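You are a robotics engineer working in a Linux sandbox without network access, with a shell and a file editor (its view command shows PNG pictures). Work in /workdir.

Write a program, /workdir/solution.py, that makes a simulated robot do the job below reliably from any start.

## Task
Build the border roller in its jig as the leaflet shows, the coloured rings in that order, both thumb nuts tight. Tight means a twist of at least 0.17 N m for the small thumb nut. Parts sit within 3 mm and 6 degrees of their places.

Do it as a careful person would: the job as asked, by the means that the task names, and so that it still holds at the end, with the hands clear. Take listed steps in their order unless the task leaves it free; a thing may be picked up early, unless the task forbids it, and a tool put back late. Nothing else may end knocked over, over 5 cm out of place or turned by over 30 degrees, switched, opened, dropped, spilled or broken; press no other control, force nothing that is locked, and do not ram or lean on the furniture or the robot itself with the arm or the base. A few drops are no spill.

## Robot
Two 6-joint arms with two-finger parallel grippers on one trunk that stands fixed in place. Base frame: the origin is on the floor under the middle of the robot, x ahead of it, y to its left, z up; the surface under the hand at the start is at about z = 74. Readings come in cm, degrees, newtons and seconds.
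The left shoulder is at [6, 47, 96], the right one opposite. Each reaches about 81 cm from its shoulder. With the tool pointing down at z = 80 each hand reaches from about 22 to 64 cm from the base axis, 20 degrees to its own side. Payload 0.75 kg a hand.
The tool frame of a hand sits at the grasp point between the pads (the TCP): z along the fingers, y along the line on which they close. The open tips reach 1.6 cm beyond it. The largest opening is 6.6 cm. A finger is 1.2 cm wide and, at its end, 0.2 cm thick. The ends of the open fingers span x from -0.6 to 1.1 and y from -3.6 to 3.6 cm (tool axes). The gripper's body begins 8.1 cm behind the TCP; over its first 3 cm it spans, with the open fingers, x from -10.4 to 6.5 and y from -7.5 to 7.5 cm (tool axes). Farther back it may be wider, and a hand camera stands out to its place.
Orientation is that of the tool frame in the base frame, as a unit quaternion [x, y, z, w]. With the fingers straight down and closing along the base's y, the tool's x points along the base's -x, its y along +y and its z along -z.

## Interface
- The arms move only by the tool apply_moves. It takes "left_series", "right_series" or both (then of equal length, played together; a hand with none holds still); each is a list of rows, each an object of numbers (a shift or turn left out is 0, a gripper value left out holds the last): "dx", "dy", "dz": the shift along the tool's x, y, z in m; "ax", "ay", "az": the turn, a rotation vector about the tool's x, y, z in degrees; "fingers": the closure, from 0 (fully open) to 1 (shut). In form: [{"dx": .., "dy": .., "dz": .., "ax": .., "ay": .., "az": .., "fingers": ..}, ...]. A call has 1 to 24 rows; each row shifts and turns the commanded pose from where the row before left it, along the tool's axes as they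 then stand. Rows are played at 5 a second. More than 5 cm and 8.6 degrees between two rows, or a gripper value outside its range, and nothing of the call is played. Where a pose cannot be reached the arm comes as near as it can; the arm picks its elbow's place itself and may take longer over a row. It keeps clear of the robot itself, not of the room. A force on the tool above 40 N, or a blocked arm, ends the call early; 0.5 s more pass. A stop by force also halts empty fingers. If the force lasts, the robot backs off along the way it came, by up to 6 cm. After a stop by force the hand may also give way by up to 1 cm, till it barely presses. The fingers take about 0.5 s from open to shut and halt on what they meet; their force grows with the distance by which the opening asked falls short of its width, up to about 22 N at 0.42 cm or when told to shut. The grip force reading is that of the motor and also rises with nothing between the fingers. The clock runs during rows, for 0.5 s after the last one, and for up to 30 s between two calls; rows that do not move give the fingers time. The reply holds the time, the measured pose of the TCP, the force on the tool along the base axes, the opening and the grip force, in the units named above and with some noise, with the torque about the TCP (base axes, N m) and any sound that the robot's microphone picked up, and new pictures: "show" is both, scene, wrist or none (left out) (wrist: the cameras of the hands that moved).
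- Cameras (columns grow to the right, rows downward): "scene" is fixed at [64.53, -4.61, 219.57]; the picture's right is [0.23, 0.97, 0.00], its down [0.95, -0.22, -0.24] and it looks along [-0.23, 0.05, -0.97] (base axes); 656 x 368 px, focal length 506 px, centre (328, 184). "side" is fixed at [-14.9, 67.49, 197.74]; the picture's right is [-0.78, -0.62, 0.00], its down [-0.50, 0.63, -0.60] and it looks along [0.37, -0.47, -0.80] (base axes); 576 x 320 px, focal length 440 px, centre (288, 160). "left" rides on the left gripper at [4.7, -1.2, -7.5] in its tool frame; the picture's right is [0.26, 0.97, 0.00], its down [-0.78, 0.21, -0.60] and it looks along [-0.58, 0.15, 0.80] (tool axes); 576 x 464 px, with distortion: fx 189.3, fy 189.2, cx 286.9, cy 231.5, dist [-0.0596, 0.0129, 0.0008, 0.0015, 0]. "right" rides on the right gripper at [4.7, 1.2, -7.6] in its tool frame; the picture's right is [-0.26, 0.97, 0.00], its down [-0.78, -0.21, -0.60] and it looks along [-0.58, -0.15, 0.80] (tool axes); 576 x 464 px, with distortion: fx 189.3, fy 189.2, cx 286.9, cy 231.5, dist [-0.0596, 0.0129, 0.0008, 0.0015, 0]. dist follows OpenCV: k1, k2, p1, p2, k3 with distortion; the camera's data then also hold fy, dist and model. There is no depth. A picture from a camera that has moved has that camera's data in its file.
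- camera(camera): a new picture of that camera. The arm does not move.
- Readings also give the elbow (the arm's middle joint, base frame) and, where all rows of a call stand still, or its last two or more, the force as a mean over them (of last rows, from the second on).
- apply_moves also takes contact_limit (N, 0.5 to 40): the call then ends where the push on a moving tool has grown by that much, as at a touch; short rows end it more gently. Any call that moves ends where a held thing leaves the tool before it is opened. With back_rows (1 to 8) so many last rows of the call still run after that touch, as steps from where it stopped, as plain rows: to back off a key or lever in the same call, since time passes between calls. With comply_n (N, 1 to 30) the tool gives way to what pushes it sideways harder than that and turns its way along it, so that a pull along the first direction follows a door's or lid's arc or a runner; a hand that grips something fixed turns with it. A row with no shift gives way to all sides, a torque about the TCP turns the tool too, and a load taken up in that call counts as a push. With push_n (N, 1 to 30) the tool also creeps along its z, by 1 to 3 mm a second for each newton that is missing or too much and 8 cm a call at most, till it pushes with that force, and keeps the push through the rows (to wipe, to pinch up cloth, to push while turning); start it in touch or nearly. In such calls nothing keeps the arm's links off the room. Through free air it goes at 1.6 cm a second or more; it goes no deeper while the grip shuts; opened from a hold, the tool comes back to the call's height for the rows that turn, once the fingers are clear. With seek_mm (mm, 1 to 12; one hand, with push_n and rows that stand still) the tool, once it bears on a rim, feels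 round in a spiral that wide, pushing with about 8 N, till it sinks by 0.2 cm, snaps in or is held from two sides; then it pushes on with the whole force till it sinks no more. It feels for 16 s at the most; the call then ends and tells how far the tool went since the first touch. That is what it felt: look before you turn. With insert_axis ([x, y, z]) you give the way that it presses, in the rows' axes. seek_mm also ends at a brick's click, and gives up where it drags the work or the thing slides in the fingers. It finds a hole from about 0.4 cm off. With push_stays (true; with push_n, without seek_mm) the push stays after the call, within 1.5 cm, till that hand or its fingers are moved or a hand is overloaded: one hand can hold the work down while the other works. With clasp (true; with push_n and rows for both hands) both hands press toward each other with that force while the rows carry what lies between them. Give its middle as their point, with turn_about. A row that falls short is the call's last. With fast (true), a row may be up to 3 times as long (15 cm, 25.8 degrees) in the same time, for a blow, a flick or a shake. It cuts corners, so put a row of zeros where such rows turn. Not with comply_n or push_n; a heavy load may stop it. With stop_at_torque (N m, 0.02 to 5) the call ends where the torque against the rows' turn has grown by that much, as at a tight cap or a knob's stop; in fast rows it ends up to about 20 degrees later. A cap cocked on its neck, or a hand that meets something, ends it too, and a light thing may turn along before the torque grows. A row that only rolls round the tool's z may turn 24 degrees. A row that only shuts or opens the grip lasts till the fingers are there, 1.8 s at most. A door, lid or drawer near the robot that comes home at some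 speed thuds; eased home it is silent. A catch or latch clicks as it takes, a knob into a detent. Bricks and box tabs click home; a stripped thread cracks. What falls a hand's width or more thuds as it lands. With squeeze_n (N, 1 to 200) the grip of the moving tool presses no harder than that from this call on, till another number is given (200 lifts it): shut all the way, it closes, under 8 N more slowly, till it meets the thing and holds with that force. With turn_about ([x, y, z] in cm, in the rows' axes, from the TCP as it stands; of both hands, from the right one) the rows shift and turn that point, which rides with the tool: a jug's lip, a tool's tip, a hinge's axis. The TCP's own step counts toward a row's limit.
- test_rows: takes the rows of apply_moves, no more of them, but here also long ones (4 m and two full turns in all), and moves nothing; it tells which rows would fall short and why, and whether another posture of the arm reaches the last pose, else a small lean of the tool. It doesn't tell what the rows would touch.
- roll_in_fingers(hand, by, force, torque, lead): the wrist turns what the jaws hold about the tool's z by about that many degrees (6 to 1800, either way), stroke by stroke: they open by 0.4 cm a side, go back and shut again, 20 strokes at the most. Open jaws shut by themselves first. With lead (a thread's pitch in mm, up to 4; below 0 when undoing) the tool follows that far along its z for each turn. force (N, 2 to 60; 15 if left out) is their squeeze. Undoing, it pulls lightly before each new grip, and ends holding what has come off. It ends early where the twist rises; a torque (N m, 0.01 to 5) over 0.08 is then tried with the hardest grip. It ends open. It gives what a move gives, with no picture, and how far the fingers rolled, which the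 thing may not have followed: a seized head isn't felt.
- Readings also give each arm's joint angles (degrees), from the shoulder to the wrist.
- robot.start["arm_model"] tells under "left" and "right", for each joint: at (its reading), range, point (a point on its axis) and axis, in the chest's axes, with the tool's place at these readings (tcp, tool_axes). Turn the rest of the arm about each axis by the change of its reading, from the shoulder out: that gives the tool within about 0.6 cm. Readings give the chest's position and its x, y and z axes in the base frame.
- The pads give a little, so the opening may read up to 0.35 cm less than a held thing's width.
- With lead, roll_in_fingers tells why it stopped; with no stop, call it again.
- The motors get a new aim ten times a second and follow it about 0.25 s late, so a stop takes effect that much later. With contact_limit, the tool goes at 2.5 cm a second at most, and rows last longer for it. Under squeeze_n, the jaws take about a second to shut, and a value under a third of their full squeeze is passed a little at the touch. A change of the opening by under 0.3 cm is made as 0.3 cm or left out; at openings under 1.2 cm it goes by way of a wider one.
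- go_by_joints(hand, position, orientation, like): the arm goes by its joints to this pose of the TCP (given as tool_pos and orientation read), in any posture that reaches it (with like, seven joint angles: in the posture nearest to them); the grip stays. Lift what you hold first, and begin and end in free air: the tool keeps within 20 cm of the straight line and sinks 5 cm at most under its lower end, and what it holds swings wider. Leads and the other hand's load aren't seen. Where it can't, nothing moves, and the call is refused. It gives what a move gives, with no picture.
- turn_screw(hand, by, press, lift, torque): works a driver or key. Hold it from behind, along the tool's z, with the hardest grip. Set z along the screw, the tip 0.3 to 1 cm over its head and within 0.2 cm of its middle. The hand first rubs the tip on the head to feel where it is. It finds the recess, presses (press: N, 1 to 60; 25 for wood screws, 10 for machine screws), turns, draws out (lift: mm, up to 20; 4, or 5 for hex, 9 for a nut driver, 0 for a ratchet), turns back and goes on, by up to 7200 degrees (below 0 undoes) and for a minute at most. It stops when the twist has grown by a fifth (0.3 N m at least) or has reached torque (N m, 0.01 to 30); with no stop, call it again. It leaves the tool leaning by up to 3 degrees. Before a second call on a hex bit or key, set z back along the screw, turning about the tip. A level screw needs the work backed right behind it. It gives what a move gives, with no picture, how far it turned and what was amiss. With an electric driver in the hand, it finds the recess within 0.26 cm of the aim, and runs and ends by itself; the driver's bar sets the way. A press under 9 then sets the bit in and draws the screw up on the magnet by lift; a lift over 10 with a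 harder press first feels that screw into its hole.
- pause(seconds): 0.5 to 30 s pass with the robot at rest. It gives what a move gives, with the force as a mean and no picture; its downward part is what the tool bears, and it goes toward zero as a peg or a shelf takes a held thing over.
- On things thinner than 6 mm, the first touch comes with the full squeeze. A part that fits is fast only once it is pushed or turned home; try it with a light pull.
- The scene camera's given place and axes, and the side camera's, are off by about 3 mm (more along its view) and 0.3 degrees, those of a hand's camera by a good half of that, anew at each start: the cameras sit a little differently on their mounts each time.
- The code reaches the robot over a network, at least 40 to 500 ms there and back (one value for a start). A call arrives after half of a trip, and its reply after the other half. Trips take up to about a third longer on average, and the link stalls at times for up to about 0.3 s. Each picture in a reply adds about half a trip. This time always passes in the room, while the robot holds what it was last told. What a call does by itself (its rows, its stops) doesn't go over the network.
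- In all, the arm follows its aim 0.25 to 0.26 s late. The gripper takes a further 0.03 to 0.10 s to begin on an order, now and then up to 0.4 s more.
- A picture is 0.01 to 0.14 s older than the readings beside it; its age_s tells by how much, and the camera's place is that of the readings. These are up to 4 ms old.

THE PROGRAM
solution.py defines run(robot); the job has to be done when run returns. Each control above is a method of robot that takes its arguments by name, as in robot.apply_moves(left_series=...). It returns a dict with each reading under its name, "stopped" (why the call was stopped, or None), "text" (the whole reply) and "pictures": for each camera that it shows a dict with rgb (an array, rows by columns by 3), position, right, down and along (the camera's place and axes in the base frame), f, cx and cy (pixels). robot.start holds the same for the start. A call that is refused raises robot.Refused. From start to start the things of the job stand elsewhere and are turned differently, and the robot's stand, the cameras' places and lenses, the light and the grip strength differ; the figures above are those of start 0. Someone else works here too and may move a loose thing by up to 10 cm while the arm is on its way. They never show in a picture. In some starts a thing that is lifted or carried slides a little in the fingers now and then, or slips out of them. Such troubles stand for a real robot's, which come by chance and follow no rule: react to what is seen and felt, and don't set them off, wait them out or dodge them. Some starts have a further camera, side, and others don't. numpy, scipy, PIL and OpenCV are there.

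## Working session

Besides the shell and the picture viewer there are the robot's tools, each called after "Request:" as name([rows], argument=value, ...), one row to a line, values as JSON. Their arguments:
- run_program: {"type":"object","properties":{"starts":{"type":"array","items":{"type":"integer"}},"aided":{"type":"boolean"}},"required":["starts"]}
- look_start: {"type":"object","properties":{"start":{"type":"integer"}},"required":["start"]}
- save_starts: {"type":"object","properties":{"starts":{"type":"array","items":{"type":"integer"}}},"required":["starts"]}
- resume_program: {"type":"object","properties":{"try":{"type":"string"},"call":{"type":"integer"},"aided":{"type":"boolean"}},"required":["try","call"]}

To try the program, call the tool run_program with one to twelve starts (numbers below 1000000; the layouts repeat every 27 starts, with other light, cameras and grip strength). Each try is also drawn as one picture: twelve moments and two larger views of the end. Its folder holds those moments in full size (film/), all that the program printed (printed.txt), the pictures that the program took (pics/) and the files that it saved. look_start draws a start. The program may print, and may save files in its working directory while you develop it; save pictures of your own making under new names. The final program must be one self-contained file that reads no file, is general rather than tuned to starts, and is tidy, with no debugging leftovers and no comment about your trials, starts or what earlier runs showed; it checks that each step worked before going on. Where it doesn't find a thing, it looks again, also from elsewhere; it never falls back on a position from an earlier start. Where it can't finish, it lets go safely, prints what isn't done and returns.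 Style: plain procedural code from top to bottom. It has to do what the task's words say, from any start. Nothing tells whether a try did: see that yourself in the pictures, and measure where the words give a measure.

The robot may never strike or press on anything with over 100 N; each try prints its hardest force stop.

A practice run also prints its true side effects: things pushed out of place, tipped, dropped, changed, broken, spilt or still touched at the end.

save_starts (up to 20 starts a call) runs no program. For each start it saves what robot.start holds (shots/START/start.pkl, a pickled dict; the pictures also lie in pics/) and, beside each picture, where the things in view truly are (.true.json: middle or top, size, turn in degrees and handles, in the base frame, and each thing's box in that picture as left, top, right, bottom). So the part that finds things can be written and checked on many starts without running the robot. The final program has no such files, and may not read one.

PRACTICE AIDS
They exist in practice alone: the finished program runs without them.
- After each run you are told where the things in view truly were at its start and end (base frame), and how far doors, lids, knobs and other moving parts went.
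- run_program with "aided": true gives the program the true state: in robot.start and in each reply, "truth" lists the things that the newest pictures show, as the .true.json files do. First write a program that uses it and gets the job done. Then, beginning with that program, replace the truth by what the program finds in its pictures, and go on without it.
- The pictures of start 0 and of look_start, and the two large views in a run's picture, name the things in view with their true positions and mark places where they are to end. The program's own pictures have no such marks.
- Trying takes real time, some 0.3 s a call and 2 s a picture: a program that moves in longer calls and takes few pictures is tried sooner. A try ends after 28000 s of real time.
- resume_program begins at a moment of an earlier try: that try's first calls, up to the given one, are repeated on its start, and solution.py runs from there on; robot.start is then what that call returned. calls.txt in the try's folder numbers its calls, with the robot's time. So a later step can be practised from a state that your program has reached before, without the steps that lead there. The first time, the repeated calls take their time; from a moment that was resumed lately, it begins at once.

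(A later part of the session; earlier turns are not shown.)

```bash
cd /workdir; cat src/i_stack.py src/j_nuts.py src/k_main.py src/z_dev.py
```

```text
# ---------------------------------------------------------------- putting parts on the axle

def held_pose(hand):
    return tool_pose(hand) @ S[hand]['grip']


def level_of(hand):
    """The height of the held part's foot in the jig."""
    return apply(inv(S['jig']), held_pose(hand)[:3, 3])[2]


def target(hand, level):
    """The pose of the held part when it is right over its seat at a height in the frame."""
    kind = S[hand]['part']['kind']
    seat = next_seat(kind)
    seat[2, 3] = level
    return like_before(S['frame'] @ seat, S[hand]['chosen'], free_turn(kind))


def steer(hand, poses, pace, show=False):
    """Takes the held part through some poses in one call."""
    tools = [tool_pose(hand)] + [T @ inv(S[hand]['grip']) for T in poses]
    return follow(hand, [q for A, B in zip(tools, tools[1:]) for q in line(hand, A, B, pace)], show=show)


def align(hand, T, within, degrees, tries):
    """Brings the held part to a pose by the readings."""
    for _ in range(tries):
        miss = between(held_pose(hand), T)
        if abs(miss[5]) > degrees or np.linalg.norm(miss[3:5]) > 1.2 or np.linalg.norm(miss[:3]) > 0.6:
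            steer(hand, [T], 0.7)
        elif np.linalg.norm(miss[:2]) > within or abs(miss[2]) > 0.1:
            follow(hand, [trim(hand, miss[:3], 0.8)])
        else:
            break


def dip(hand, depth):
    """Lowers the tool by the shoulder joint alone, which keeps it closest to a straight way."""
    q = S[hand]['q']
    turn = np.degrees(depth / levers(hand, q)[2]) * np.eye(6)[1]
    follow(hand, [q + turn * share for share in (0.35, 0.7, 1.0)])


def peck(hand, edge, aside):
    """Lowers the held part lightly on the edge that it has to pass."""
    easy = edge > catch_levels(S[hand]['part']['kind'])[-1]
    align(hand, nudged(target(hand, edge + 0.25), aside), 0.08 if easy else 0.04, 1.0, 6)
    S[hand]['touching'] = True
    dip(hand, level_of(hand) - edge + 0.45)
    if 0.1 < edge - level_of(hand) < 0.5:
        dip(hand, 0.35)


def hook(hand, edge, aside, tilt):
    """Tips the held ring, dips its low corner past the core's, draws the two corners together and rights it."""
    goal, gap, over = nudged(target(hand, edge), aside), 0.04 + 0.011 * tilt, 0.03 + 0.007 * tilt
    low = max((goal[:3, :3] @ rot(EZ, turn) @ EX for turn in range(45, 360, 90)), key=lambda way: way @ S['frame'][:3, 1])
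    hover = 0.018 * tilt - 0.1

    def tipped(degrees, along, height):
        return nudged(goal, np.r_[along * low + height * EZ, degrees * np.cross(EZ, low)])
    align(hand, tipped(tilt, gap, hover + 0.45), 0.08, 1.5, 4)
    S[hand]['touching'] = True
    for poses in ([tipped(tilt, gap, hover)], [tipped(tilt, -over, hover)], [tipped(7, -over, -0.1)], [tipped(0, -over / 2, -0.4), tipped(0, 0, -0.65)]):
        steer(hand, poses, 0.2)
    if 0.1 < edge - level_of(hand) < 0.5:
        take_aim(hand)
        dip(hand, 0.5)


def seek(hand, edge, aside):
    """Lets the robot feel round on the edge that the held part has to pass."""
    arm = S[hand]
    align(hand, nudged(target(hand, edge + 0.4), aside), 0.08, 1.0, 4)
    below = joints_for(hand, shifted(tool_pose(hand), -2 * EZ))
    arm['touching'] = True
    send(hand, [arm['aim']] * 3, push_n=2, seek_mm=3, insert_axis=unit((inv(fk(hand, arm['q'])) @ fk(hand, below))[:3, 3]).tolist())


def pass_edge(hand, edge):
    """Tries in turn, measuring anew each time, till the held part has passed an edge."""
    arm = S[hand]
    kind = arm['part']['kind']
    for attempt in range(12):
        ahead, left = S['chance'].normal(size=2) * min(attempt / 4, 1) * [0.06, 0.04]
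        aside = np.r_[rot(EZ, heading_of(tool_pose(hand))) @ [ahead + 0.05 * (not keyed(kind)), left, 0], 0, 0, 0]
        if attempt in ((7, 11) if keyed(kind) else (3, 7, 11)):
            seek(hand, edge, aside)
        elif keyed(kind):
            hook(hand, edge, aside, 22 if attempt % 2 else 10)
        else:
            peck(hand, edge, aside)
        if edge - level_of(hand) > 0.42:
            return
        lift(hand, edge + 0.4 - level_of(hand), 0.3)
        arm['touching'] = False
        see_work(hand, steer(hand, [target(hand, edge + 0.5 if edge == SHOULDER else THREAD_TOP + 0.8)], 0.7, show=True))
    raise Trouble('the %s does not go on' % kind)


def check_seat(hand, part):
    """Lifts the empty hand and looks whether a part has got down to its seat; if not, it stays a loose part."""
    kind, seat = part['kind'], next_seat(part['kind'])
    rise = THREAD_TOP + 1.2 - apply(inv(S['frame']), part['T'][:3, 3])[2]
    part['T'] = like_before(S['frame'] @ seat, part['T'], free_turn(kind))
    view = lift(hand, max(rise, 1.0), show=True)
    see_work(hand, view)
    T, match = find_on_axle(part, view)
    at = inv(S['frame']) @ T
    part['T'] = T
    if match < 0.25:
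        lose(part)
        raise Trouble('the %s is not on the frame' % kind)
    if at[2, 3] - seat[2, 3] > 0.35:
        raise Trouble('the %s is not down on its seat' % kind)
    part.update(state='fitted', seat=seat if keyed(kind) else like_before(seat, at, free_turn(kind)))
    move_frame(S['frame'])


def put_on(hand):
    """Threads the held part on, lets it down as far as the hand can follow and lets go."""
    arm = S[hand]
    part = arm['part']
    kind = part['kind']
    merit, arm['chosen'] = best_turn(hand, part, inv(arm['grip']))
    if merit <= 0:
        raise Trouble('the %s sits badly in the fingers' % kind)
    see_work(hand, travel(hand, target(hand, THREAD_TOP + 1.0) @ inv(arm['grip']), show=True))
    for edge in catch_levels(kind):
        pass_edge(hand, edge)
    depth = level_of(hand) - release_level(kind, inv(arm['grip']))
    if depth > 0.1:
        glide(hand, shifted(tool_pose(hand), -depth * S['frame'][:3, 2]), 0.5)
    let_go(hand)
    check_seat(hand, part)


# ---------------------------------------------------------------- tightening the nuts

NUT_LEAN = 38
TIGHT_TWIST = 0.2


def nut_grasp(nut, heading, above=0.0):
    """The tool's pose round a nut at a heading, some way above where it grips."""
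    x, y, z = nut['seat'][:3, 3]
    return shifted(grasp('nut', heading, NUT_LEAN), apply(S['frame'], [x, y, max(z, NUT_TIGHT) - 0.05 + above]))


def stroke_ends(hand, nut):
    """The headings between which a hand can swing round a nut, clockwise from the first to the second."""
    pieces, points, middle, ends = hand_pieces(wide('nut')), obstacles(nut), azimuth(hand, nut['T'][:3, 3]), []
    for way in (1, -1):
        turn = 0
        while turn < 60 and rate(hand, nut_grasp(nut, middle + way * (turn + 5)), 2.5, pieces, points) > 0.2:
            turn += 5
        ends.append(middle + way * turn)
    return ends


def swing(hand, nut, start, end, show=False):
    """Swings the tool round a nut; it sinks a little as it goes clockwise."""
    shares = eased(int(abs(end - start) / 6) + 1)
    poses = [nut_grasp(nut, start + share * (end - start), -0.08 * (share if end < start else 1 - share)) for share in shares]
    return follow(hand, [joints_for(hand, T) for T in poses], show=show)


def feel_twists(hand, nut, first, last):
    """Makes a stroke that ends in small steps, and gives the twist on the tool after each of them."""
    stops, twists = [first, *np.linspace(last + 25, last, 6)], []
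    for start, end in zip(stops, stops[1:]):
        swing(hand, nut, start, end)
        twists.append(S[hand]['twist'])
    return np.array(twists)


def see_nut(nut, view):
    """Measures the work, and how far a nut is still above the side plate."""
    see_work(view['hand'], view)
    start = S['frame'] @ pose(p=[*nut['seat'][:2, 3], (NUT_TIGHT + NUT_LOOSE) / 2])
    T, match = fit_upright(view, nut, [start], shifts(0, 1, np.arange(-0.5, 0.51, 0.04)))
    if match < 0.25:
        raise Trouble('a nut is not to be seen on its thread')
    nut['seat'][2, 3] = apply(inv(S['frame']), T[:3, 3])[2]
    return nut['seat'][2, 3] - NUT_TIGHT


def tighten(nut):
    """Turns a nut down stroke by stroke, till it is seen on the plate and has twice taken the twist that makes it tight."""
    hand = max(SIDE, key=lambda h: np.subtract(*stroke_ends(h, nut)))
    arm, (first, last) = S[hand], stroke_ends(hand, nut)
    if first - last < 35:
        raise Trouble('no hand can turn a nut')
    use(hand)
    gap = see_nut(nut, travel(hand, nut_grasp(nut, first, 3.0), wide('nut'), show=True))
    take_aim(hand)
    glide(hand, nut_grasp(nut, first), 0.6)
    idle = feel_twists(hand, nut, first, last).mean()
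    turned, twists = 0, []
    for stroke in range(int(3600 / (first - last))):
        view = swing(hand, nut, last, first, show=stroke % 3 == 0 or gap < 0.15)
        gap = see_nut(nut, view) if view else gap
        if gap < 0.15 and sum(twist > TIGHT_TWIST for twist in twists) > 1:
            nut['tight'] = True
            lift(hand, 3.5)
            return
        if turned > 1100:
            break
        settle(hand, nut_grasp(nut, first), 0.18, 2)
        arm['touching'] = True
        set_fingers(hand, 0)
        if not holds(hand, 'nut'):
            raise Trouble('the fingers missed a nut')
        if gap < 0.15:
            twists.append(feel_twists(hand, nut, first, last).max() - idle)
            turned += first - last
        else:
            swing(hand, nut, first, last)
        let_go(hand)
    raise Trouble('a nut does not get tight')


# ---------------------------------------------------------------- the job

def free_hands():
    """Empties the hands after a setback: what they hold is set down, and what has slipped out is looked for."""
    for hand in SIDE:
        arm = S[hand]
        part, arm['touching'] = arm['part'], False
        if part and holds(hand, part['kind']):
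            put_down(hand, free_spot(hand, part, inv(arm['grip'])))
        elif part or arm['shut']:
            let_go(hand)
            if part and over_seat(part):
                check_seat(hand, part)
            elif part:
                lose(part)


def still_to_do():
    nuts = sum(nut.get('tight', False) for nut in fitted('nut'))
    return ['fit the ' + kind for kind in ORDER[len(fitted()):]] + ['tighten a nut'] * (2 - nuts)


def next_step(setbacks):
    """Puts right what a setback has left, and then clears the ground behind the jig, tightens a nut or fits the next part."""
    free_hands()
    if S['astray']:
        find_board_again()
    if S['missed'] is not None:
        place, S['missed'] = S['missed'], None
        search(place)
    awkward = hemmed_in() if len(fitted()) == 2 and setbacks < 4 else []
    slack = [nut for nut in fitted('nut') if not nut.get('tight')]
    if awkward:
        relocate(awkward[0])
    elif slack:
        tighten(slack[0])
    else:
        put_on(fetch(ORDER[len(fitted())]))


def clear_hands():
    """Lets go of everything and takes both hands away from the work."""
    for step in [free_hands] + [lambda h=hand: (let_go(h), lift(h, 3), park(h)) for hand in SIDE if abs(tool_pose(hand)[1, 3]) < 45]:
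        try:
            step()
        except Trouble as trouble:
            print('While clearing the hands:', trouble)


def run(robot):
    S.clear()
    S.update(robot=robot, parts=[], missed=None, astray=False, chance=np.random.default_rng(0))
    for hand in SIDE:
        S[hand] = {'errors': np.zeros(len(ERROR_SPREAD)), 'learnt': np.zeros((2, 6)), 'part': None, 'touching': False, 'shut': False}
    note(robot.start)
    try:
        survey()
    except Trouble as trouble:
        print('Not done, because %s: %s.' % (trouble, ', '.join(still_to_do())))
        return
    work()


def work():
    setbacks = 0
    for _ in range(70):
        if not still_to_do() or setbacks > 7:
            break
        try:
            next_step(setbacks)
            setbacks = 0
        except Trouble as trouble:
            print('Setback:', trouble)
            setbacks += 1
    clear_hands()
    print('Not done: %s.' % ', '.join(still_to_do()) if still_to_do() else 'The roller is built and both nuts are tight.')


# ---- dev
import pickle, time
DEV = {'n': 0, 'log': [], 'truth': None, 'views': [], 'quiet': False, 't0': time.time()}
np.set_printoptions(linewidth=200, suppress=True, precision=2, legacy='1.25')
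_out = []
def say(*a):
    _out.append('%4d %4.0f ' % (DEV['n'], DEV.get('last', {}).get('clock', 0)) + ' '.join('%.2f' % x if isinstance(x, float) else str(x) for x in a))
    with open('dev.txt', 'a') as f: f.write(_out[-1] + '\n')
_print = print
def print(*a): say(*a); _print(DEV['n'], *a)
class Enough(Exception): pass
def enough(): raise Enough
class Spy:
    def __init__(self, robot): self.r = robot; self.start = robot.start; self.Refused = robot.Refused
    def __getattr__(self, name):
        f = getattr(self.r, name)
        def call(**kw):
            r = f(**kw); DEV['n'] += 1; DEV['last'] = r
            if r.get('truth'): DEV['truth'] = r['truth']
            DEV['log'].append((DEV['n'], name, kw, {k: v for k, v in r.items() if k != 'pictures'}))
            extra = [l for l in r['text'].split('\n') if l and not l.startswith(('left_', 'right_', 'chest', 'left j', 'right j', 'clock', 'truth', 'the left tool went', 'the right tool went'))]
            if extra and name != 'camera': say('   TEXT', str(extra)[:200])
            return r
        return call
def slim(v): return {k: x for k, x in v.items() if k != 'img'}
def state(): return pickle.loads(pickle.dumps({k: v for k, v in S.items() if k != 'robot'}))
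def wrap_fn(name, after, before=None):
    f = globals()[name]
    def g(*a, **k):
        if before: before(*a, **k)
        r = f(*a, **k); after(r, *a, **k); return r
    globals()[name] = g
def checkpoint(tag):
    pickle.dump(state(), open('cp_%d.pkl' % DEV['n'], 'wb')); say('CP', tag, 'real %.0f' % (time.time() - DEV['t0']))
def restore(robot, folder, n):
    S.clear(); S.update(pickle.load(open('/workdir/runs/%s/cp_%d.pkl' % (folder, n), 'rb'))); S['robot'] = Spy(robot); DEV['n'] = n
def dump():
    for v in DEV['views']: v['rgb'] = cv2.imencode('.jpg', v['rgb'], [cv2.IMWRITE_JPEG_QUALITY, 98, cv2.IMWRITE_JPEG_SAMPLING_FACTOR, cv2.IMWRITE_JPEG_SAMPLING_FACTOR_444])[1]
    pickle.dump((state(), DEV['views'], DEV['log']), open('log.pkl', 'wb'))
def rel(hand, goal):
    m = between(goal, held_pose(hand)); h = rot(EZ, -heading_of(tool_pose(hand)))
    return 'f%.2f l%.2f z%.2f t%.1f,%.1f y%.1f' % (*(h @ m[:3]), *(h @ m[3:]))
def _view(v, hand, reply): v['n'] = DEV['n']; DEV['views'].append(dict(slim(v), S=state()))
wrap_fn('hand_view', _view)
for _m in ('peck', 'hook', 'seek'):
    wrap_fn(_m, lambda r, hand, edge, aside, *a, m=_m: say('  ', m, edge, 'OK' if edge - level_of(hand) > 0.42 else 'no', rel(hand, target(hand, edge)), 'hd %.0f' % (heading_of(tool_pose(hand)) - azimuth(hand, tool_pose(hand)[:3, 3]))))
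wrap_fn('see_held', lambda r, hand, *a: say('     held', r, between(DEV['g'], S[hand]['grip'])), lambda hand, *a: DEV.update(g=S[hand]['grip']))
wrap_fn('see_work', lambda r, hand, v: say('     work', r, 'moved', between(DEV['f'], S['frame'])[[0, 1, 2, 5]], 'jig', S['jig'][:3, 3]), lambda *a: DEV.update(f=S['frame']))
wrap_fn('see_again', lambda r, part, v: say('     again', r, between(DEV['p'], part['T'])), lambda part, v: DEV.update(p=part['T']))
wrap_fn('find_on_axle', lambda r, part, v: say('     axle', r[1], (inv(S['frame']) @ r[0] - next_seat(part['kind']))[:3, 3]))
wrap_fn('see_nut', lambda r, *a: say('     nut', r))
wrap_fn('swing', lambda r, hand, nut, a, b, **k: a - b > 40 and say('   stroke', hand, a - b, 'twist', float(S[hand]['twist']), 'w', float(S[hand]['width']), between(nut_grasp(nut, b), tool_pose(hand))[:3]))
wrap_fn('feel_twists', lambda r, *a: say('   felt', r))
wrap_fn('plan_drag', lambda r, part: say(' drag', part['kind'], r[0], r[1], part['T'][:3, 3], r[3], r[1] and 'lean %.0f roll %.0f' % (np.degrees(np.arccos(-r[2][2, 2])), np.degrees(np.arctan2(r[2][2, 1], -r[2][2, 0])))))
wrap_fn('put_down', lambda r, hand, T: say(' put down', hand, T[:3, 3]))
wrap_fn('plan_fitting', lambda r, parts: say(' plan', parts[0]['kind'], r[0], r[2], r[1] and r[1]['T'][:3, 3]))
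wrap_fn('plan_moving', lambda r, part, points: r[0] < 0.6 and say(' move', part['kind'], r[0], r[1], part['T'][:3, 3]))
wrap_fn('take', lambda r, hand, part, G: say(' took', S[hand]['width'], DEV['last'].get(hand + '_gripper_force'), between(inv(G), S[hand]['grip'])))
wrap_fn('list_parts', lambda r, views: say(' list', len(views), r, len(S['parts'])))
wrap_fn('next_step', lambda r, n: None, lambda n: (checkpoint(still_to_do()[0]), DEV.get('stop', lambda: 0)()))
_run = run
def run(robot):
    try: dev_run(robot)
    except Enough: pass
    finally: dump(); _print('real %.0f s' % (time.time() - DEV['t0']))
```

```bash
cd /workdir; cat src/b_edge.py src/c_see.py
```

```text
# ---------------------------------------------------------------- cameras

def camera_pose(picture):
    return squared(pose(np.stack([picture['right'], picture['down'], picture['along']], 1), picture['position']))


def to_pixels(view, c):
    """Pixels of points given in the camera's axes."""
    z = np.maximum(c[..., 2], 0.05)
    x, y = c[..., 0] / z, c[..., 1] / z
    k1, k2, p1, p2, k3 = view['dist']
    r = np.minimum(x * x + y * y, 9.0)
    g = 1 + r * (k1 + r * (k2 + r * k3))
    x, y = x * g + 2 * p1 * x * y + p2 * (r + 2 * x * x), y * g + p1 * (r + 2 * y * y) + 2 * p2 * x * y
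    return np.stack([x * view['K'][0, 0] + view['K'][0, 2], y * view['K'][1, 1] + view['K'][1, 2]], -1)


def project(view, points):
    return to_pixels(view, apply(inv(view['T']), points))


def in_picture(view, c, margin=4):
    uv = to_pixels(view, c)
    h, w = view['rgb'].shape[:2]
    inside = (uv[..., 0] > margin) & (uv[..., 0] < w - 1 - margin) & (uv[..., 1] > margin) & (uv[..., 1] < h - 1 - margin)
    return inside & (c[..., 2] > 1) & (np.hypot(c[..., 0], c[..., 1]) < 2.2 * c[..., 2])


def make_view(picture, T):
    K = np.array([[picture['f'], 0, picture['cx']], [0, picture.get('fy', picture['f']), picture['cy']], [0, 0, 1.0]])
    rgb = np.asarray(picture['rgb'])[..., :3]
    return {'rgb': rgb, 'img': cv2.GaussianBlur(rgb.astype(np.float32), (0, 0), 0.6), 'K': K, 'T': T,
            'dist': np.array(picture.get('dist', np.zeros(5)), float), 'fingers': []}


# ---------------------------------------------------------------- shapes and their edges

def box(x, y, z, hole=False):
    """An upright box from its ranges in x, y and z."""
    r = np.array([x, y, z], float)
    return {'round': False, 'hole': hole, 'centre': r.mean(1), 'half': (r[:, 1] - r[:, 0]) / 2}


def cylinder(radius, z, at=(0, 0), hole=False):
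    return {'round': True, 'hole': hole, 'centre': np.array([at[0], at[1], (z[0] + z[1]) / 2]),
            'half': np.array([radius, radius, (z[1] - z[0]) / 2])}


def crossing(shape, start, way, grow):
    """From where to where the lines start + t * way run inside a shape that is grown by a margin."""
    o, half = start - shape['centre'], shape['half'] + grow
    way = np.where(np.abs(way) < 1e-9, 1e-9, way)
    a, b = (-half - o) / way, (half - o) / way
    t0, t1 = np.minimum(a, b), np.maximum(a, b)
    if not shape['round']:
        return t0.max(1), t1.min(1)
    A, B = (way[:, :2] ** 2).sum(1), (o[:, :2] * way[:, :2]).sum(1)
    disc = B * B - A * ((o[:, :2] ** 2).sum(1) - half[0] ** 2)
    root = np.sqrt(np.maximum(disc, 0))
    return np.maximum((-B - root) / A, t0[:, 2]), np.where(disc > 0, np.minimum((-B + root) / A, t1[:, 2]), -1e9)


def blocked(shapes, points, eye, grow):
    """Which lines of sight from points to the eye a body hides; all in the body's axes."""
    way = eye - points
    holes = [crossing(s, points, way, 0.02) for s in shapes if s['hole']] if grow < 0 else []
    hidden = np.zeros(len(points), bool)
    for shape in shapes:
        if not shape['hole']:
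            t0, t1 = crossing(shape, points, way, grow)
            t0, t1 = np.maximum(t0, 0), np.minimum(t1, 1)
            hit = t1 > t0
            for h0, h1 in holes:
                hit &= ~((h0 <= t0) & (h1 >= t1))
            hidden |= hit
    return hidden


def behind_fingers(view, c):
    """Which points, given in the camera's axes, the fingers of its hand hide."""
    hidden = np.zeros(len(c), bool)
    for planes in view['fingers']:
        slope = c @ planes[:, :3].T
        t = -planes[:, 3] / np.where(np.abs(slope) < 1e-9, 1e-9, slope)
        hidden |= np.where(slope < 0, t, 0).max(1) < np.where(slope > 0, t, 1).min(1).clip(max=1)
    return hidden


def outline(shapes, eye, spacing):
    """Points and directions along all edges of a body as an eye would meet them."""
    points, ways = [], []

    def line(a, b):
        length = np.linalg.norm(b - a)
        end = min(0.3, 0.8 * spacing / length)
        t = np.linspace(end, 1 - end, int(np.clip(length / spacing, 1, 60)))
        points.append(a + t[:, None] * (b - a))
        ways.append(np.tile((b - a) / length, (len(t), 1)))
    for shape in shapes:
        c, h = shape['centre'], shape['half']
        if shape['round']:
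            a = np.linspace(0, 2 * np.pi, int(np.clip(2 * np.pi * h[0] / spacing, 10, 90)), endpoint=False)
            for z in (-h[2], h[2]):
                points.append(c + np.c_[h[0] * np.cos(a), h[0] * np.sin(a), np.full(len(a), z)])
                ways.append(np.c_[-np.sin(a), np.cos(a), 0 * a])
            d = (eye - c)[:2]
            if not shape['hole'] and np.linalg.norm(d) > 1.05 * h[0]:
                for a in np.arctan2(d[1], d[0]) + np.array([-1, 1]) * np.arccos(h[0] / np.linalg.norm(d)):
                    rim = c + h[0] * np.array([np.cos(a), np.sin(a), 0])
                    line(rim - h[2] * EZ, rim + h[2] * EZ)
        else:
            for k in range(3):
                for a, b in ((1, 1), (1, -1), (-1, 1), (-1, -1)):
                    middle = c + np.roll([0, a, b], k) * h
                    line(middle - h * np.eye(3)[k], middle + h * np.eye(3)[k])
    return np.concatenate(points), np.concatenate(ways)


def visible_edges(view, shapes, Z, others=(), pixels=3.0):
    """Edge points of a body at the pose Z in the camera's axes that the camera sees: points, pixels, normals."""
    eye = inv(Z)[:3, 3]
    nearest = min(np.linalg.norm(eye - s['centre']) for s in shapes)
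    points, ways = outline(shapes, eye, pixels * nearest / view['K'][0, 0])
    c = apply(Z, points)
    seen = in_picture(view, c) & ~blocked(shapes, points, eye, -0.015) & ~behind_fingers(view, c)
    for other, at in others:
        back = inv(at)
        seen &= ~blocked(other, apply(back, c), back[:3, 3], -0.015)
    points, ways, c = points[seen], ways[seen], c[seen]
    uv = to_pixels(view, c)
    along = unit(to_pixels(view, c + 0.01 * ways @ Z[:3, :3].T) - uv)
    return points, uv, along[:, ::-1] * [1, -1]


def contrast_profiles(view, uv, normals, reach):
    """Strength of the colour step across each edge point, at offsets of half a pixel."""
    offsets = np.arange(-reach - 1, reach + 1.01, 0.5)
    along = normals[:, ::-1] * [1, -1]
    colour = 0
    for t in (-1, 0, 1):
        at = (uv[:, None] + offsets[None, :, None] * normals[:, None] + t * along[:, None]).astype(np.float32)
        colour = colour + cv2.remap(view['img'], at[..., 0], at[..., 1], cv2.INTER_CUBIC, borderMode=cv2.BORDER_REPLICATE) / 3
    step = colour[:, 2:] - colour[:, :-2]
    grey = step.mean(-1, keepdims=True)
    return offsets[1:-1], np.linalg.norm(grey + 2 * (step - grey), axis=-1)


def find_edges(view, uv, normals, reach):
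    """Offset of the likeliest edge along each normal, and how far it can be trusted."""
    offsets, strength = contrast_profiles(view, uv, normals, reach)
    peak = (strength[:, 1:-1] >= strength[:, :-2]) & (strength[:, 1:-1] > strength[:, 2:])
    merit = np.sqrt(strength[:, 1:-1]) * np.exp(-0.5 * (offsets[1:-1] / (0.7 * reach)) ** 2) * peak
    i, k = np.argmax(merit, 1) + 1, np.arange(len(uv))
    a, b, c = strength[k, i - 1], strength[k, i], strength[k, i + 1]
    offset = offsets[i] + 0.5 * np.clip(0.5 * (a - c) / np.minimum(a - 2 * b + c, -1e-6), -1, 1)
    gap = uv[None] - uv[:, None]
    across = np.abs(np.einsum('ijk,ik->ij', gap, normals))
    beside = np.abs(np.einsum('ijk,ik->ij', gap, normals[:, ::-1] * [1, -1]))
    crowded = ((across > 0.7) & (across < 2.8) & (beside < 2.0) & (np.abs(normals @ normals.T) > 0.8)).any(1)
    return offset, peak.any(1) * b ** 2 / (b ** 2 + 25) * np.where(crowded, 0.08, 1.0)


# ---------------------------------------------------------------- the things of the job

def wheel(radius, height, tone, count):
    shapes = [cylinder(radius, (0, height)), box((-1.03, 1.03), (-1.03, 1.03), (0, height), hole=True)]
    return {'shapes': shapes, 'radius': radius, 'height': height, 'hole': 1.3, 'width': 2 * radius, 'period': 90, 'tone': tone, 'count': count}


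def collar(radius, height, bore, tone):
    shapes = [cylinder(radius, (0, height)), cylinder(bore, (0, height), hole=True)]
    return {'shapes': shapes, 'radius': radius, 'height': height, 'hole': bore, 'width': 2 * radius, 'period': 0, 'tone': tone, 'count': 2}


# A tone is the darkest and the brightest level, red over green, blue over green and the spread of these two,
# all as logarithms and measured against the wood of the board.
STEEL = (-0.7, 0.8, -0.12, 0.22, 0.10)
KINDS = {
    'bush': collar(1.1, 0.8, 0.525, (0.05, 1.5, -0.14, 0.23, 0.11)),
    'black ring': wheel(2.65, 0.8, (-2.2, -0.6, -0.12, 0.23, 0.12), 2),
    'red ring': wheel(2.6, 1.0, (-2.5, 0.0, 0.80, 0.10, 0.28), 2),
    'yellow ring': wheel(2.6, 1.0, (-0.9, 0.8, 0.04, -0.75, 0.22), 2),
    'green ring': wheel(2.6, 1.6, (-2.0, 0.2, -0.58, -0.25, 0.20), 1),
    'core': {'shapes': [cylinder(2.2, (0, 0.5)), box((-1, 1), (-1, 1), (0.5, 8.5)), cylinder(0.525, (0, 8.5), hole=True)],
             'radius': 2.2, 'height': 0.5, 'hole': 0.0, 'width': 2.0, 'period': 90, 'tone': STEEL, 'count': 1},
    'end disc': wheel(2.2, 0.8, STEEL, 1),
    'side plate': {'shapes': [box((-1.5, 1.5), (-3.8, 3.8), (0, 0.6))] + [cylinder(0.355, (0, 0.6), (0, y), hole=True) for y in (-2.37, 2.37)],
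                   'radius': 1.7, 'height': 0.6, 'hole': 0.0, 'width': 3.0, 'period': 180, 'tone': (-1.8, 0.2, -0.55, 0.60, 0.17), 'count': 1},
    'nut': dict(collar(1.18, 1.4, 0.31, (-1.2, 1.0, 0.06, -0.50, 0.18)),
                shapes=[cylinder(1.18, (0.4, 1.4)), cylinder(0.6, (0, 0.4)), cylinder(0.31, (0, 1.4), hole=True)]),
}
# The board and its jig, from the middle of the board's top; the frame, from the foot of its axle.
BOARD_HALF = np.array([16.0, 40.0])
BOARD_THICK = 0.9
BOARD = [box((-16, 16), (-40, 40), (-BOARD_THICK, 0))]
JIG = [box((-0.07, 1.96), (-3.6, 0.57), (0, 3.17)), box((5.04, 7.07), (-3.6, 0.57), (0, 3.17)),
       box((1.96, 5.04), (-3.6, -1.9), (0, 3.17)), box((1.32, 5.68), (5.78, 6.78), (0, 0.52))]
FRAME_IN_JIG = pose(p=(3.5, 4.2, 0.0))
PLATE_REST = 0.8
BASE = 0.58
SHOULDER = 10.8
THREAD_TOP = 13.1
STUD = (0, -4.75)
FRAME = [box((-1.49, 1.49), (-5.99, -3.52), (0, SHOULDER)), box((-1.49, 1.49), (-3.52, 1.5), (0, BASE)), cylinder(0.495, (BASE, SHOULDER)),
         cylinder(0.28, (SHOULDER, THREAD_TOP)), cylinder(0.28, (SHOULDER, THREAD_TOP), STUD)]
HANDLE = [box((-x, x), (-17, -6), (5.9 - z, 5.9 + z)) for x, z in ((1.15, 0.5), (0.5, 1.15))]


def resting(kind, xy, yaw, tipped=False):
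    """Pose of a part that lies at a place: on the board, on the table, or tipped over the board's edge."""
    local = apply(inv(S['board']), [xy[0], xy[1], 0])[:2]
    k = int(np.argmax(np.abs(local) - BOARD_HALF))
    beyond, radius = abs(local[k]) - BOARD_HALF[k], KINDS[kind]['radius']
    R, z = rot(EZ, yaw), S['board'][2, 3] - BOARD_THICK * (beyond > 0)
    if tipped:
        slope = min(BOARD_THICK / (radius + max(beyond, 0.15)), 0.8)
        R = rot(np.cross(EZ, S['board'][:3, k] * np.sign(local[k])), np.degrees(np.arcsin(slope))) @ R
        z = S['board'][2, 3] - BOARD_THICK + radius * slope
    return pose(R, (xy[0], xy[1], z))


def overhang(xy):
    return np.max(np.abs(apply(inv(S['board']), [xy[0], xy[1], 0])[:2]) - BOARD_HALF)


def fitted(kind=None):
    return [p for p in S['parts'] if p['state'] == 'fitted' and kind in (None, p['kind'])]


def loose(kind=None):
    return [p for p in S['parts'] if p['state'] == 'loose' and kind in (None, p['kind'])]


def bodies(but=None):
    """Shapes and poses of everything on the board that may hide or hinder."""
    return ([(JIG, S['jig']), (FRAME + HANDLE, S['frame'])]
            + [(KINDS[p['kind']]['shapes'], p['T']) for p in loose() + fitted() if p is not but])


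# ---------------------------------------------------------------- fitting shapes to pictures

def nudged(T, step):
    return pose(rot(step[3:], 1) @ T[:3, :3], T[:3, 3] + step[:3])


def between(A, B):
    return np.r_[B[:3, 3] - A[:3, 3], rotvec(B[:3, :3] @ A[:3, :3].T)]


def slopes(view, points, uv, normals, centre):
    """Pixels by which edge points move along their normals as their body shifts and turns about a centre."""
    slope = np.stack([((project(view, points + 0.01 * e) - uv) * normals).sum(1) / 0.01 for e in np.eye(3)], 1)
    return np.c_[slope, np.radians(np.cross(points - centre, slope))]


def edges_of(view, shapes, T, others):
    back = inv(view['T'])
    near = [(s, back @ at) for s, at in others if s is not shapes]
    points, uv, normals = visible_edges(view, shapes, back @ T, near)
    return apply(T, points), uv, normals


def edge_misfits(view, shapes, T, others, reach):
    points, uv, normals = edges_of(view, shapes, T, others)
    if len(uv) < 4:
        return np.zeros((0, 6)), np.zeros(0), np.zeros(0)
    return (slopes(view, points, uv, normals, T[:3, 3]),) + find_edges(view, uv, normals, reach)


def robust_step(J, offset, weight, gone, spread, reach):
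    """The step that best closes the offsets, with outliers played down and a pull back to the first guess."""
    step = np.zeros(J.shape[1])
    for scale in (1.0, 0.6, 0.4, 0.25, 0.25, 0.25):
        w = 2 * weight / (1 + ((offset - J @ step) / (scale * reach)) ** 2)
        step = np.linalg.solve(J.T * w @ J + np.diag(1 / spread ** 2), J.T @ (w * offset) - gone / spread ** 2)
    return step


def fit(views, shapes, T, spread, others=(), reaches=(4, 3, 2, 2), guess=None):
    """Pose of a body fitted to its edges, and the share of those edges that were found."""
    guess, match = T if guess is None else guess, 0.0
    for reach in reaches:
        J, offset, weight = map(np.concatenate, zip(*[edge_misfits(view, shapes, T, others, reach) for view in views]))
        step = robust_step(J, offset, weight, between(guess, T), np.array(spread, float), reach)
        T = nudged(T, step)
        match = (weight * np.exp(-0.5 * ((offset - J @ step) / 0.6) ** 2)).sum() / (len(weight) + 8)
    return T, match


def shift_scores(view, shapes, T, steps, others):
    """How many of a body's edge points each of many small steps lays on edges of a picture, and out of how many."""
    points, uv, normals = edges_of(view, shapes, T, others)
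    if not len(uv):
        return np.zeros(len(steps)), 0
    moves = steps @ slopes(view, points, uv, normals, T[:3, 3]).T
    offsets, strength = contrast_profiles(view, uv, normals, int(np.clip(np.abs(moves).max(), 4, 25)) + 1)
    merit = strength / (strength + 12)
    merit = merit - merit.mean(1, keepdims=True)
    at = np.clip(np.rint((moves - offsets[0]) * 2).astype(int), 0, len(offsets) - 1)
    return merit[np.arange(len(uv)), at].sum(1), len(uv)


def best_shift(views, shapes, starts, steps, others=()):
    """The pose, out of some starts and many small steps from each, that lays a body best on the pictures' edges."""
    best = (-1.0, None)
    for T in starts:
        total, count = map(sum, zip(*[shift_scores(view, shapes, T, steps, others) for view in views]))
        best = max(best, (total.max() / (count + 8), nudged(T, steps[np.argmax(total)])), key=lambda b: b[0])
    return best[1]


def shifts(reach, step, heights=(0,)):
    span = np.arange(-reach, reach + step / 2, step)
    return np.array([(x, y, z, 0, 0, 0) for x in span for y in span for z in heights], float)


def fit_loose(views, kind, xy, others, reach=0.6):
    """Pose of a loose part that lies near a place, however it is turned, and how well it matches."""
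    info, beyond, fits = KINDS[kind], overhang(xy), []
    for tipped in [False] + [True] * bool(-0.6 < beyond < info['radius']):
        starts = [resting(kind, xy, yaw, tipped) for yaw in np.arange(0, max(info['period'], 1), 10)]
        heights = (0, PLATE_REST) if kind == 'side plate' else (0, BOARD_THICK * np.sign(beyond)) if abs(beyond) < 0.6 and not tipped else (0,)
        T = best_shift(views, info['shapes'], starts, shifts(reach, 0.1, heights), others)
        tilt = 4.0 if tipped else 0.3
        fits.append(fit(views, info['shapes'], T, (0.5, 0.5, 0.15, tilt, tilt, 10), others, (3, 2, 2)))
    return max(fits, key=lambda f: f[1])


# ---------------------------------------------------------------- finding things by their colour

def sample(view, points):
    """Logarithms of the colours at points, and which of the points the camera sees past its fingers."""
    c = apply(inv(view['T']), points.reshape(-1, 3))
    seen = in_picture(view, c, 1)
    seen[seen] = ~behind_fingers(view, c[seen])
    uv = to_pixels(view, c).reshape(points.shape[:2] + (2,)).astype(np.float32)
    return np.log(cv2.remap(view['img'], uv[..., 0], uv[..., 1], cv2.INTER_LINEAR) + 3), seen.reshape(points.shape[:2])


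def lattice(T, half, step):
    x, y = np.meshgrid(np.arange(-half[0], half[0] + 1e-6, step), np.arange(-half[1], half[1] + 1e-6, step), indexing='ij')
    return apply(T, np.stack([x, y, 0 * x], -1))


def wood_colour(view):
    colour, seen = sample(view, lattice(S['board'], BOARD_HALF - 2, 1.0))
    colour = colour[seen] if seen.any() else colour.reshape(-1, 3)
    return np.median(colour[colour[:, 0] >= np.percentile(colour[:, 0], 40)], 0)


def likeness(colour, tone):
    dark, bright, red, blue, spread = tone
    level = colour[..., 1]
    hue = ((colour[..., 0] - level - red) ** 2 + (colour[..., 2] - level - blue) ** 2) / spread ** 2
    return np.exp(-0.5 * (hue + ((level - np.clip(level, dark, bright)) / 0.15) ** 2))


def find_board(view, table):
    """Pose of the board: the rectangle of its size that is warmest in colour against its surroundings."""
    step, band = 0.4, 4
    inner = np.ones(np.rint(2 * BOARD_HALF / step).astype(int), np.float32)
    inner[band:-band, band:-band] = 0
    pattern = np.pad(inner, band, constant_values=-inner.sum() / (2 * band * (sum(inner.shape) + 2 * band)))
    best = (0, None)
    for yaw in np.arange(-30, 30.1, 0.5):
        points = lattice(pose(rot(EZ, yaw), (46, 0, table + BOARD_THICK)), (40, 70), step)
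        colour, seen = sample(view, points)
        warmth = seen * np.clip((np.exp(colour[..., 0]) - np.exp(colour[..., 2])) / 45, 0, 1)
        score = cv2.matchTemplate(warmth.astype(np.float32), pattern, cv2.TM_CCORR) / inner.sum()
        i, j = np.unravel_index(np.argmax(score), score.shape)
        if score[i, j] > best[0]:
            best = (score[i, j], pose(rot(EZ, yaw), (points[i, j] + points[i + len(pattern) - 1, j + pattern.shape[1] - 1]) / 2))
    return best[1] if best[0] > 0.25 else None


def colour_spots(views, kind):
    """Places, best first, where the pictures show a patch of a part's colour and size."""
    info, step = KINDS[kind], 0.25
    points = lattice(S['board'], BOARD_HALF + 13, step)
    off_board = (np.abs(apply(inv(S['board']), points)[..., :2]) > BOARD_HALF + 0.5).any(-1)
    points[..., 2] += 0.8 * info['height'] + PLATE_REST * (kind == 'side plate') - BOARD_THICK * off_board
    r = np.linalg.norm(lattice(np.eye(4), (5.5, 5.5), step), axis=-1)
    gap = 4.0 if kind == 'side plate' else info['radius'] + 0.45
    inside = ((r > info['hole']) & (r < info['radius'] - 0.1)).astype(np.float32)
    around = ((r > gap) & (r < gap + 0.9)).astype(np.float32)
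    total, count = 0, 1e-3
    for view in views:
        colour, seen = sample(view, points)
        eye = view['T'][:3, 3]
        stack = [cylinder(2.7, (0, max(p['seat'][2, 3] for p in fitted()) + 1))] if fitted('core') else []
        seen[seen] = ~blocked(FRAME + HANDLE + stack, apply(inv(S['frame']), points[seen]), apply(inv(S['frame']), eye), 0.25)
        like, seen = (likeness(colour - wood_colour(view), info['tone']) * seen).astype(np.float32), seen.astype(np.float32)
        means = [cv2.filter2D(like, -1, k) / (cv2.filter2D(seen, -1, k) + 1) for k in (inside, around)]
        ray = eye - points
        sharpness = np.minimum(view['K'][0, 0] * ray[..., 2] / (ray ** 2).sum(-1) / 5, 1.5) * unit(ray)[..., 2]
        weight = sharpness ** 2 * np.clip(cv2.filter2D(seen, -1, inside / inside.sum()) * 2 - 1, 0, 1)
        total, count = total + weight * (means[0] - means[1]), count + weight
    score, spots = total / (count + 0.05), []
    score[(np.abs(apply(inv(S['frame']), points)[..., :2] - (0, -2.2)) < (2.5, 5)).all(-1)] = 0
    while len(spots) < 7 and score.max() > 0.1:
        at = points.reshape(-1, 3)[np.argmax(score)]
        spots.append((at[:2], score.max()))
        score[np.linalg.norm(points - at, axis=-1) < gap + 1] = 0
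    return spots


def find_parts(views, kind, others):
    """Poses of the likely parts of a kind with their merit, best first, judged by colour and by edges."""
    found = []
    for xy, colour in colour_spots(views, kind):
        at = np.r_[xy, S['board'][2, 3]]
        close = [v for v in views if sample(v, at[None, None])[1][0, 0]]
        close = sorted(close, key=lambda v: np.linalg.norm(v['T'][:3, 3] - at) / v['K'][0, 0])[:3]
        if close:
            T, match = fit_loose(close, kind, xy, others, 1.5 if kind in ('core', 'side plate') else 0.6)
            found.append((T, np.sqrt(colour) * match))
    return sorted(found, key=lambda f: -f[1])
```

```bash
cd /workdir; cat t39.py; ls runs | tail -12; for s in 9 10 3 1 15 20 22 13; do echo "== $s"; grep -h "axle" runs/030_start$s/dev.txt | awk '{printf "%s ", $4}'; echo; done
```

```text
import glob,sys,re,numpy as np
for f in sorted(glob.glob('runs/%s_start*/dev.txt'%sys.argv[1])):
    o=[]; jig=None; last=''
    for l in open(f):
        w=l.split()
        if len(w)<3: continue
        if w[2] in('peck','hook','seek'): o.append(w[2][0]+('+' if w[4]=='OK' else '-') if w[3]!='13.10' or w[4]!='OK' else '')
        if w[2]=='CP': o.append(' '+(w[5] if w[3]=='fit' else 'T')[:3]+':')
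        if w[2]=='Setback:': o.append('!')
        if w[2]=='work':
            j=np.array(re.findall(r'jig \[(.*)\]',l)[0].split(),float)
            if jig is None: jig=j
            if np.linalg.norm((j-jig)[:2])>0.3: o.append('(%.1f)'%np.linalg.norm((j-jig)[:2])); jig=j
    print(f.split('start')[1].split('/')[0],''.join(o))
029_start21
029_start22
029_start3
029_start8
030_start1
030_start10
030_start13
030_start15
030_start20
030_start22
030_start3
030_start9
== 9
0.63 0.67 0.35 0.50 0.59 0.55 0.53 0.58 0.50 0.77 0.58 0.82 0.67 0.70 
== 10
0.57 0.52 0.38 0.56 0.61 0.50 0.61 0.61 0.45 0.76 0.59 0.80 0.71 0.71 
== 3
0.56 0.37 0.22 
== 1
0.55 0.64 0.36 0.49 0.58 0.50 0.64 0.56 0.41 0.76 0.60 0.76 0.72 0.68 
== 15
0.72 0.48 0.37 0.44 0.54 0.59 0.63 0.53 0.48 0.86 0.68 0.81 0.68 0.70 
== 20
0.59 0.58 0.42 0.51 0.60 0.63 0.61 0.60 0.49 0.75 0.69 0.79 0.70 0.72 
== 22
0.65 0.49 0.37 0.53 0.54 0.58 0.54 0.61 0.49 0.78 0.68 0.82 0.63 0.67 
== 13
0.63 0.44 0.39 0.47 0.52 0.55 0.61 0.56 0.50 0.79 
```

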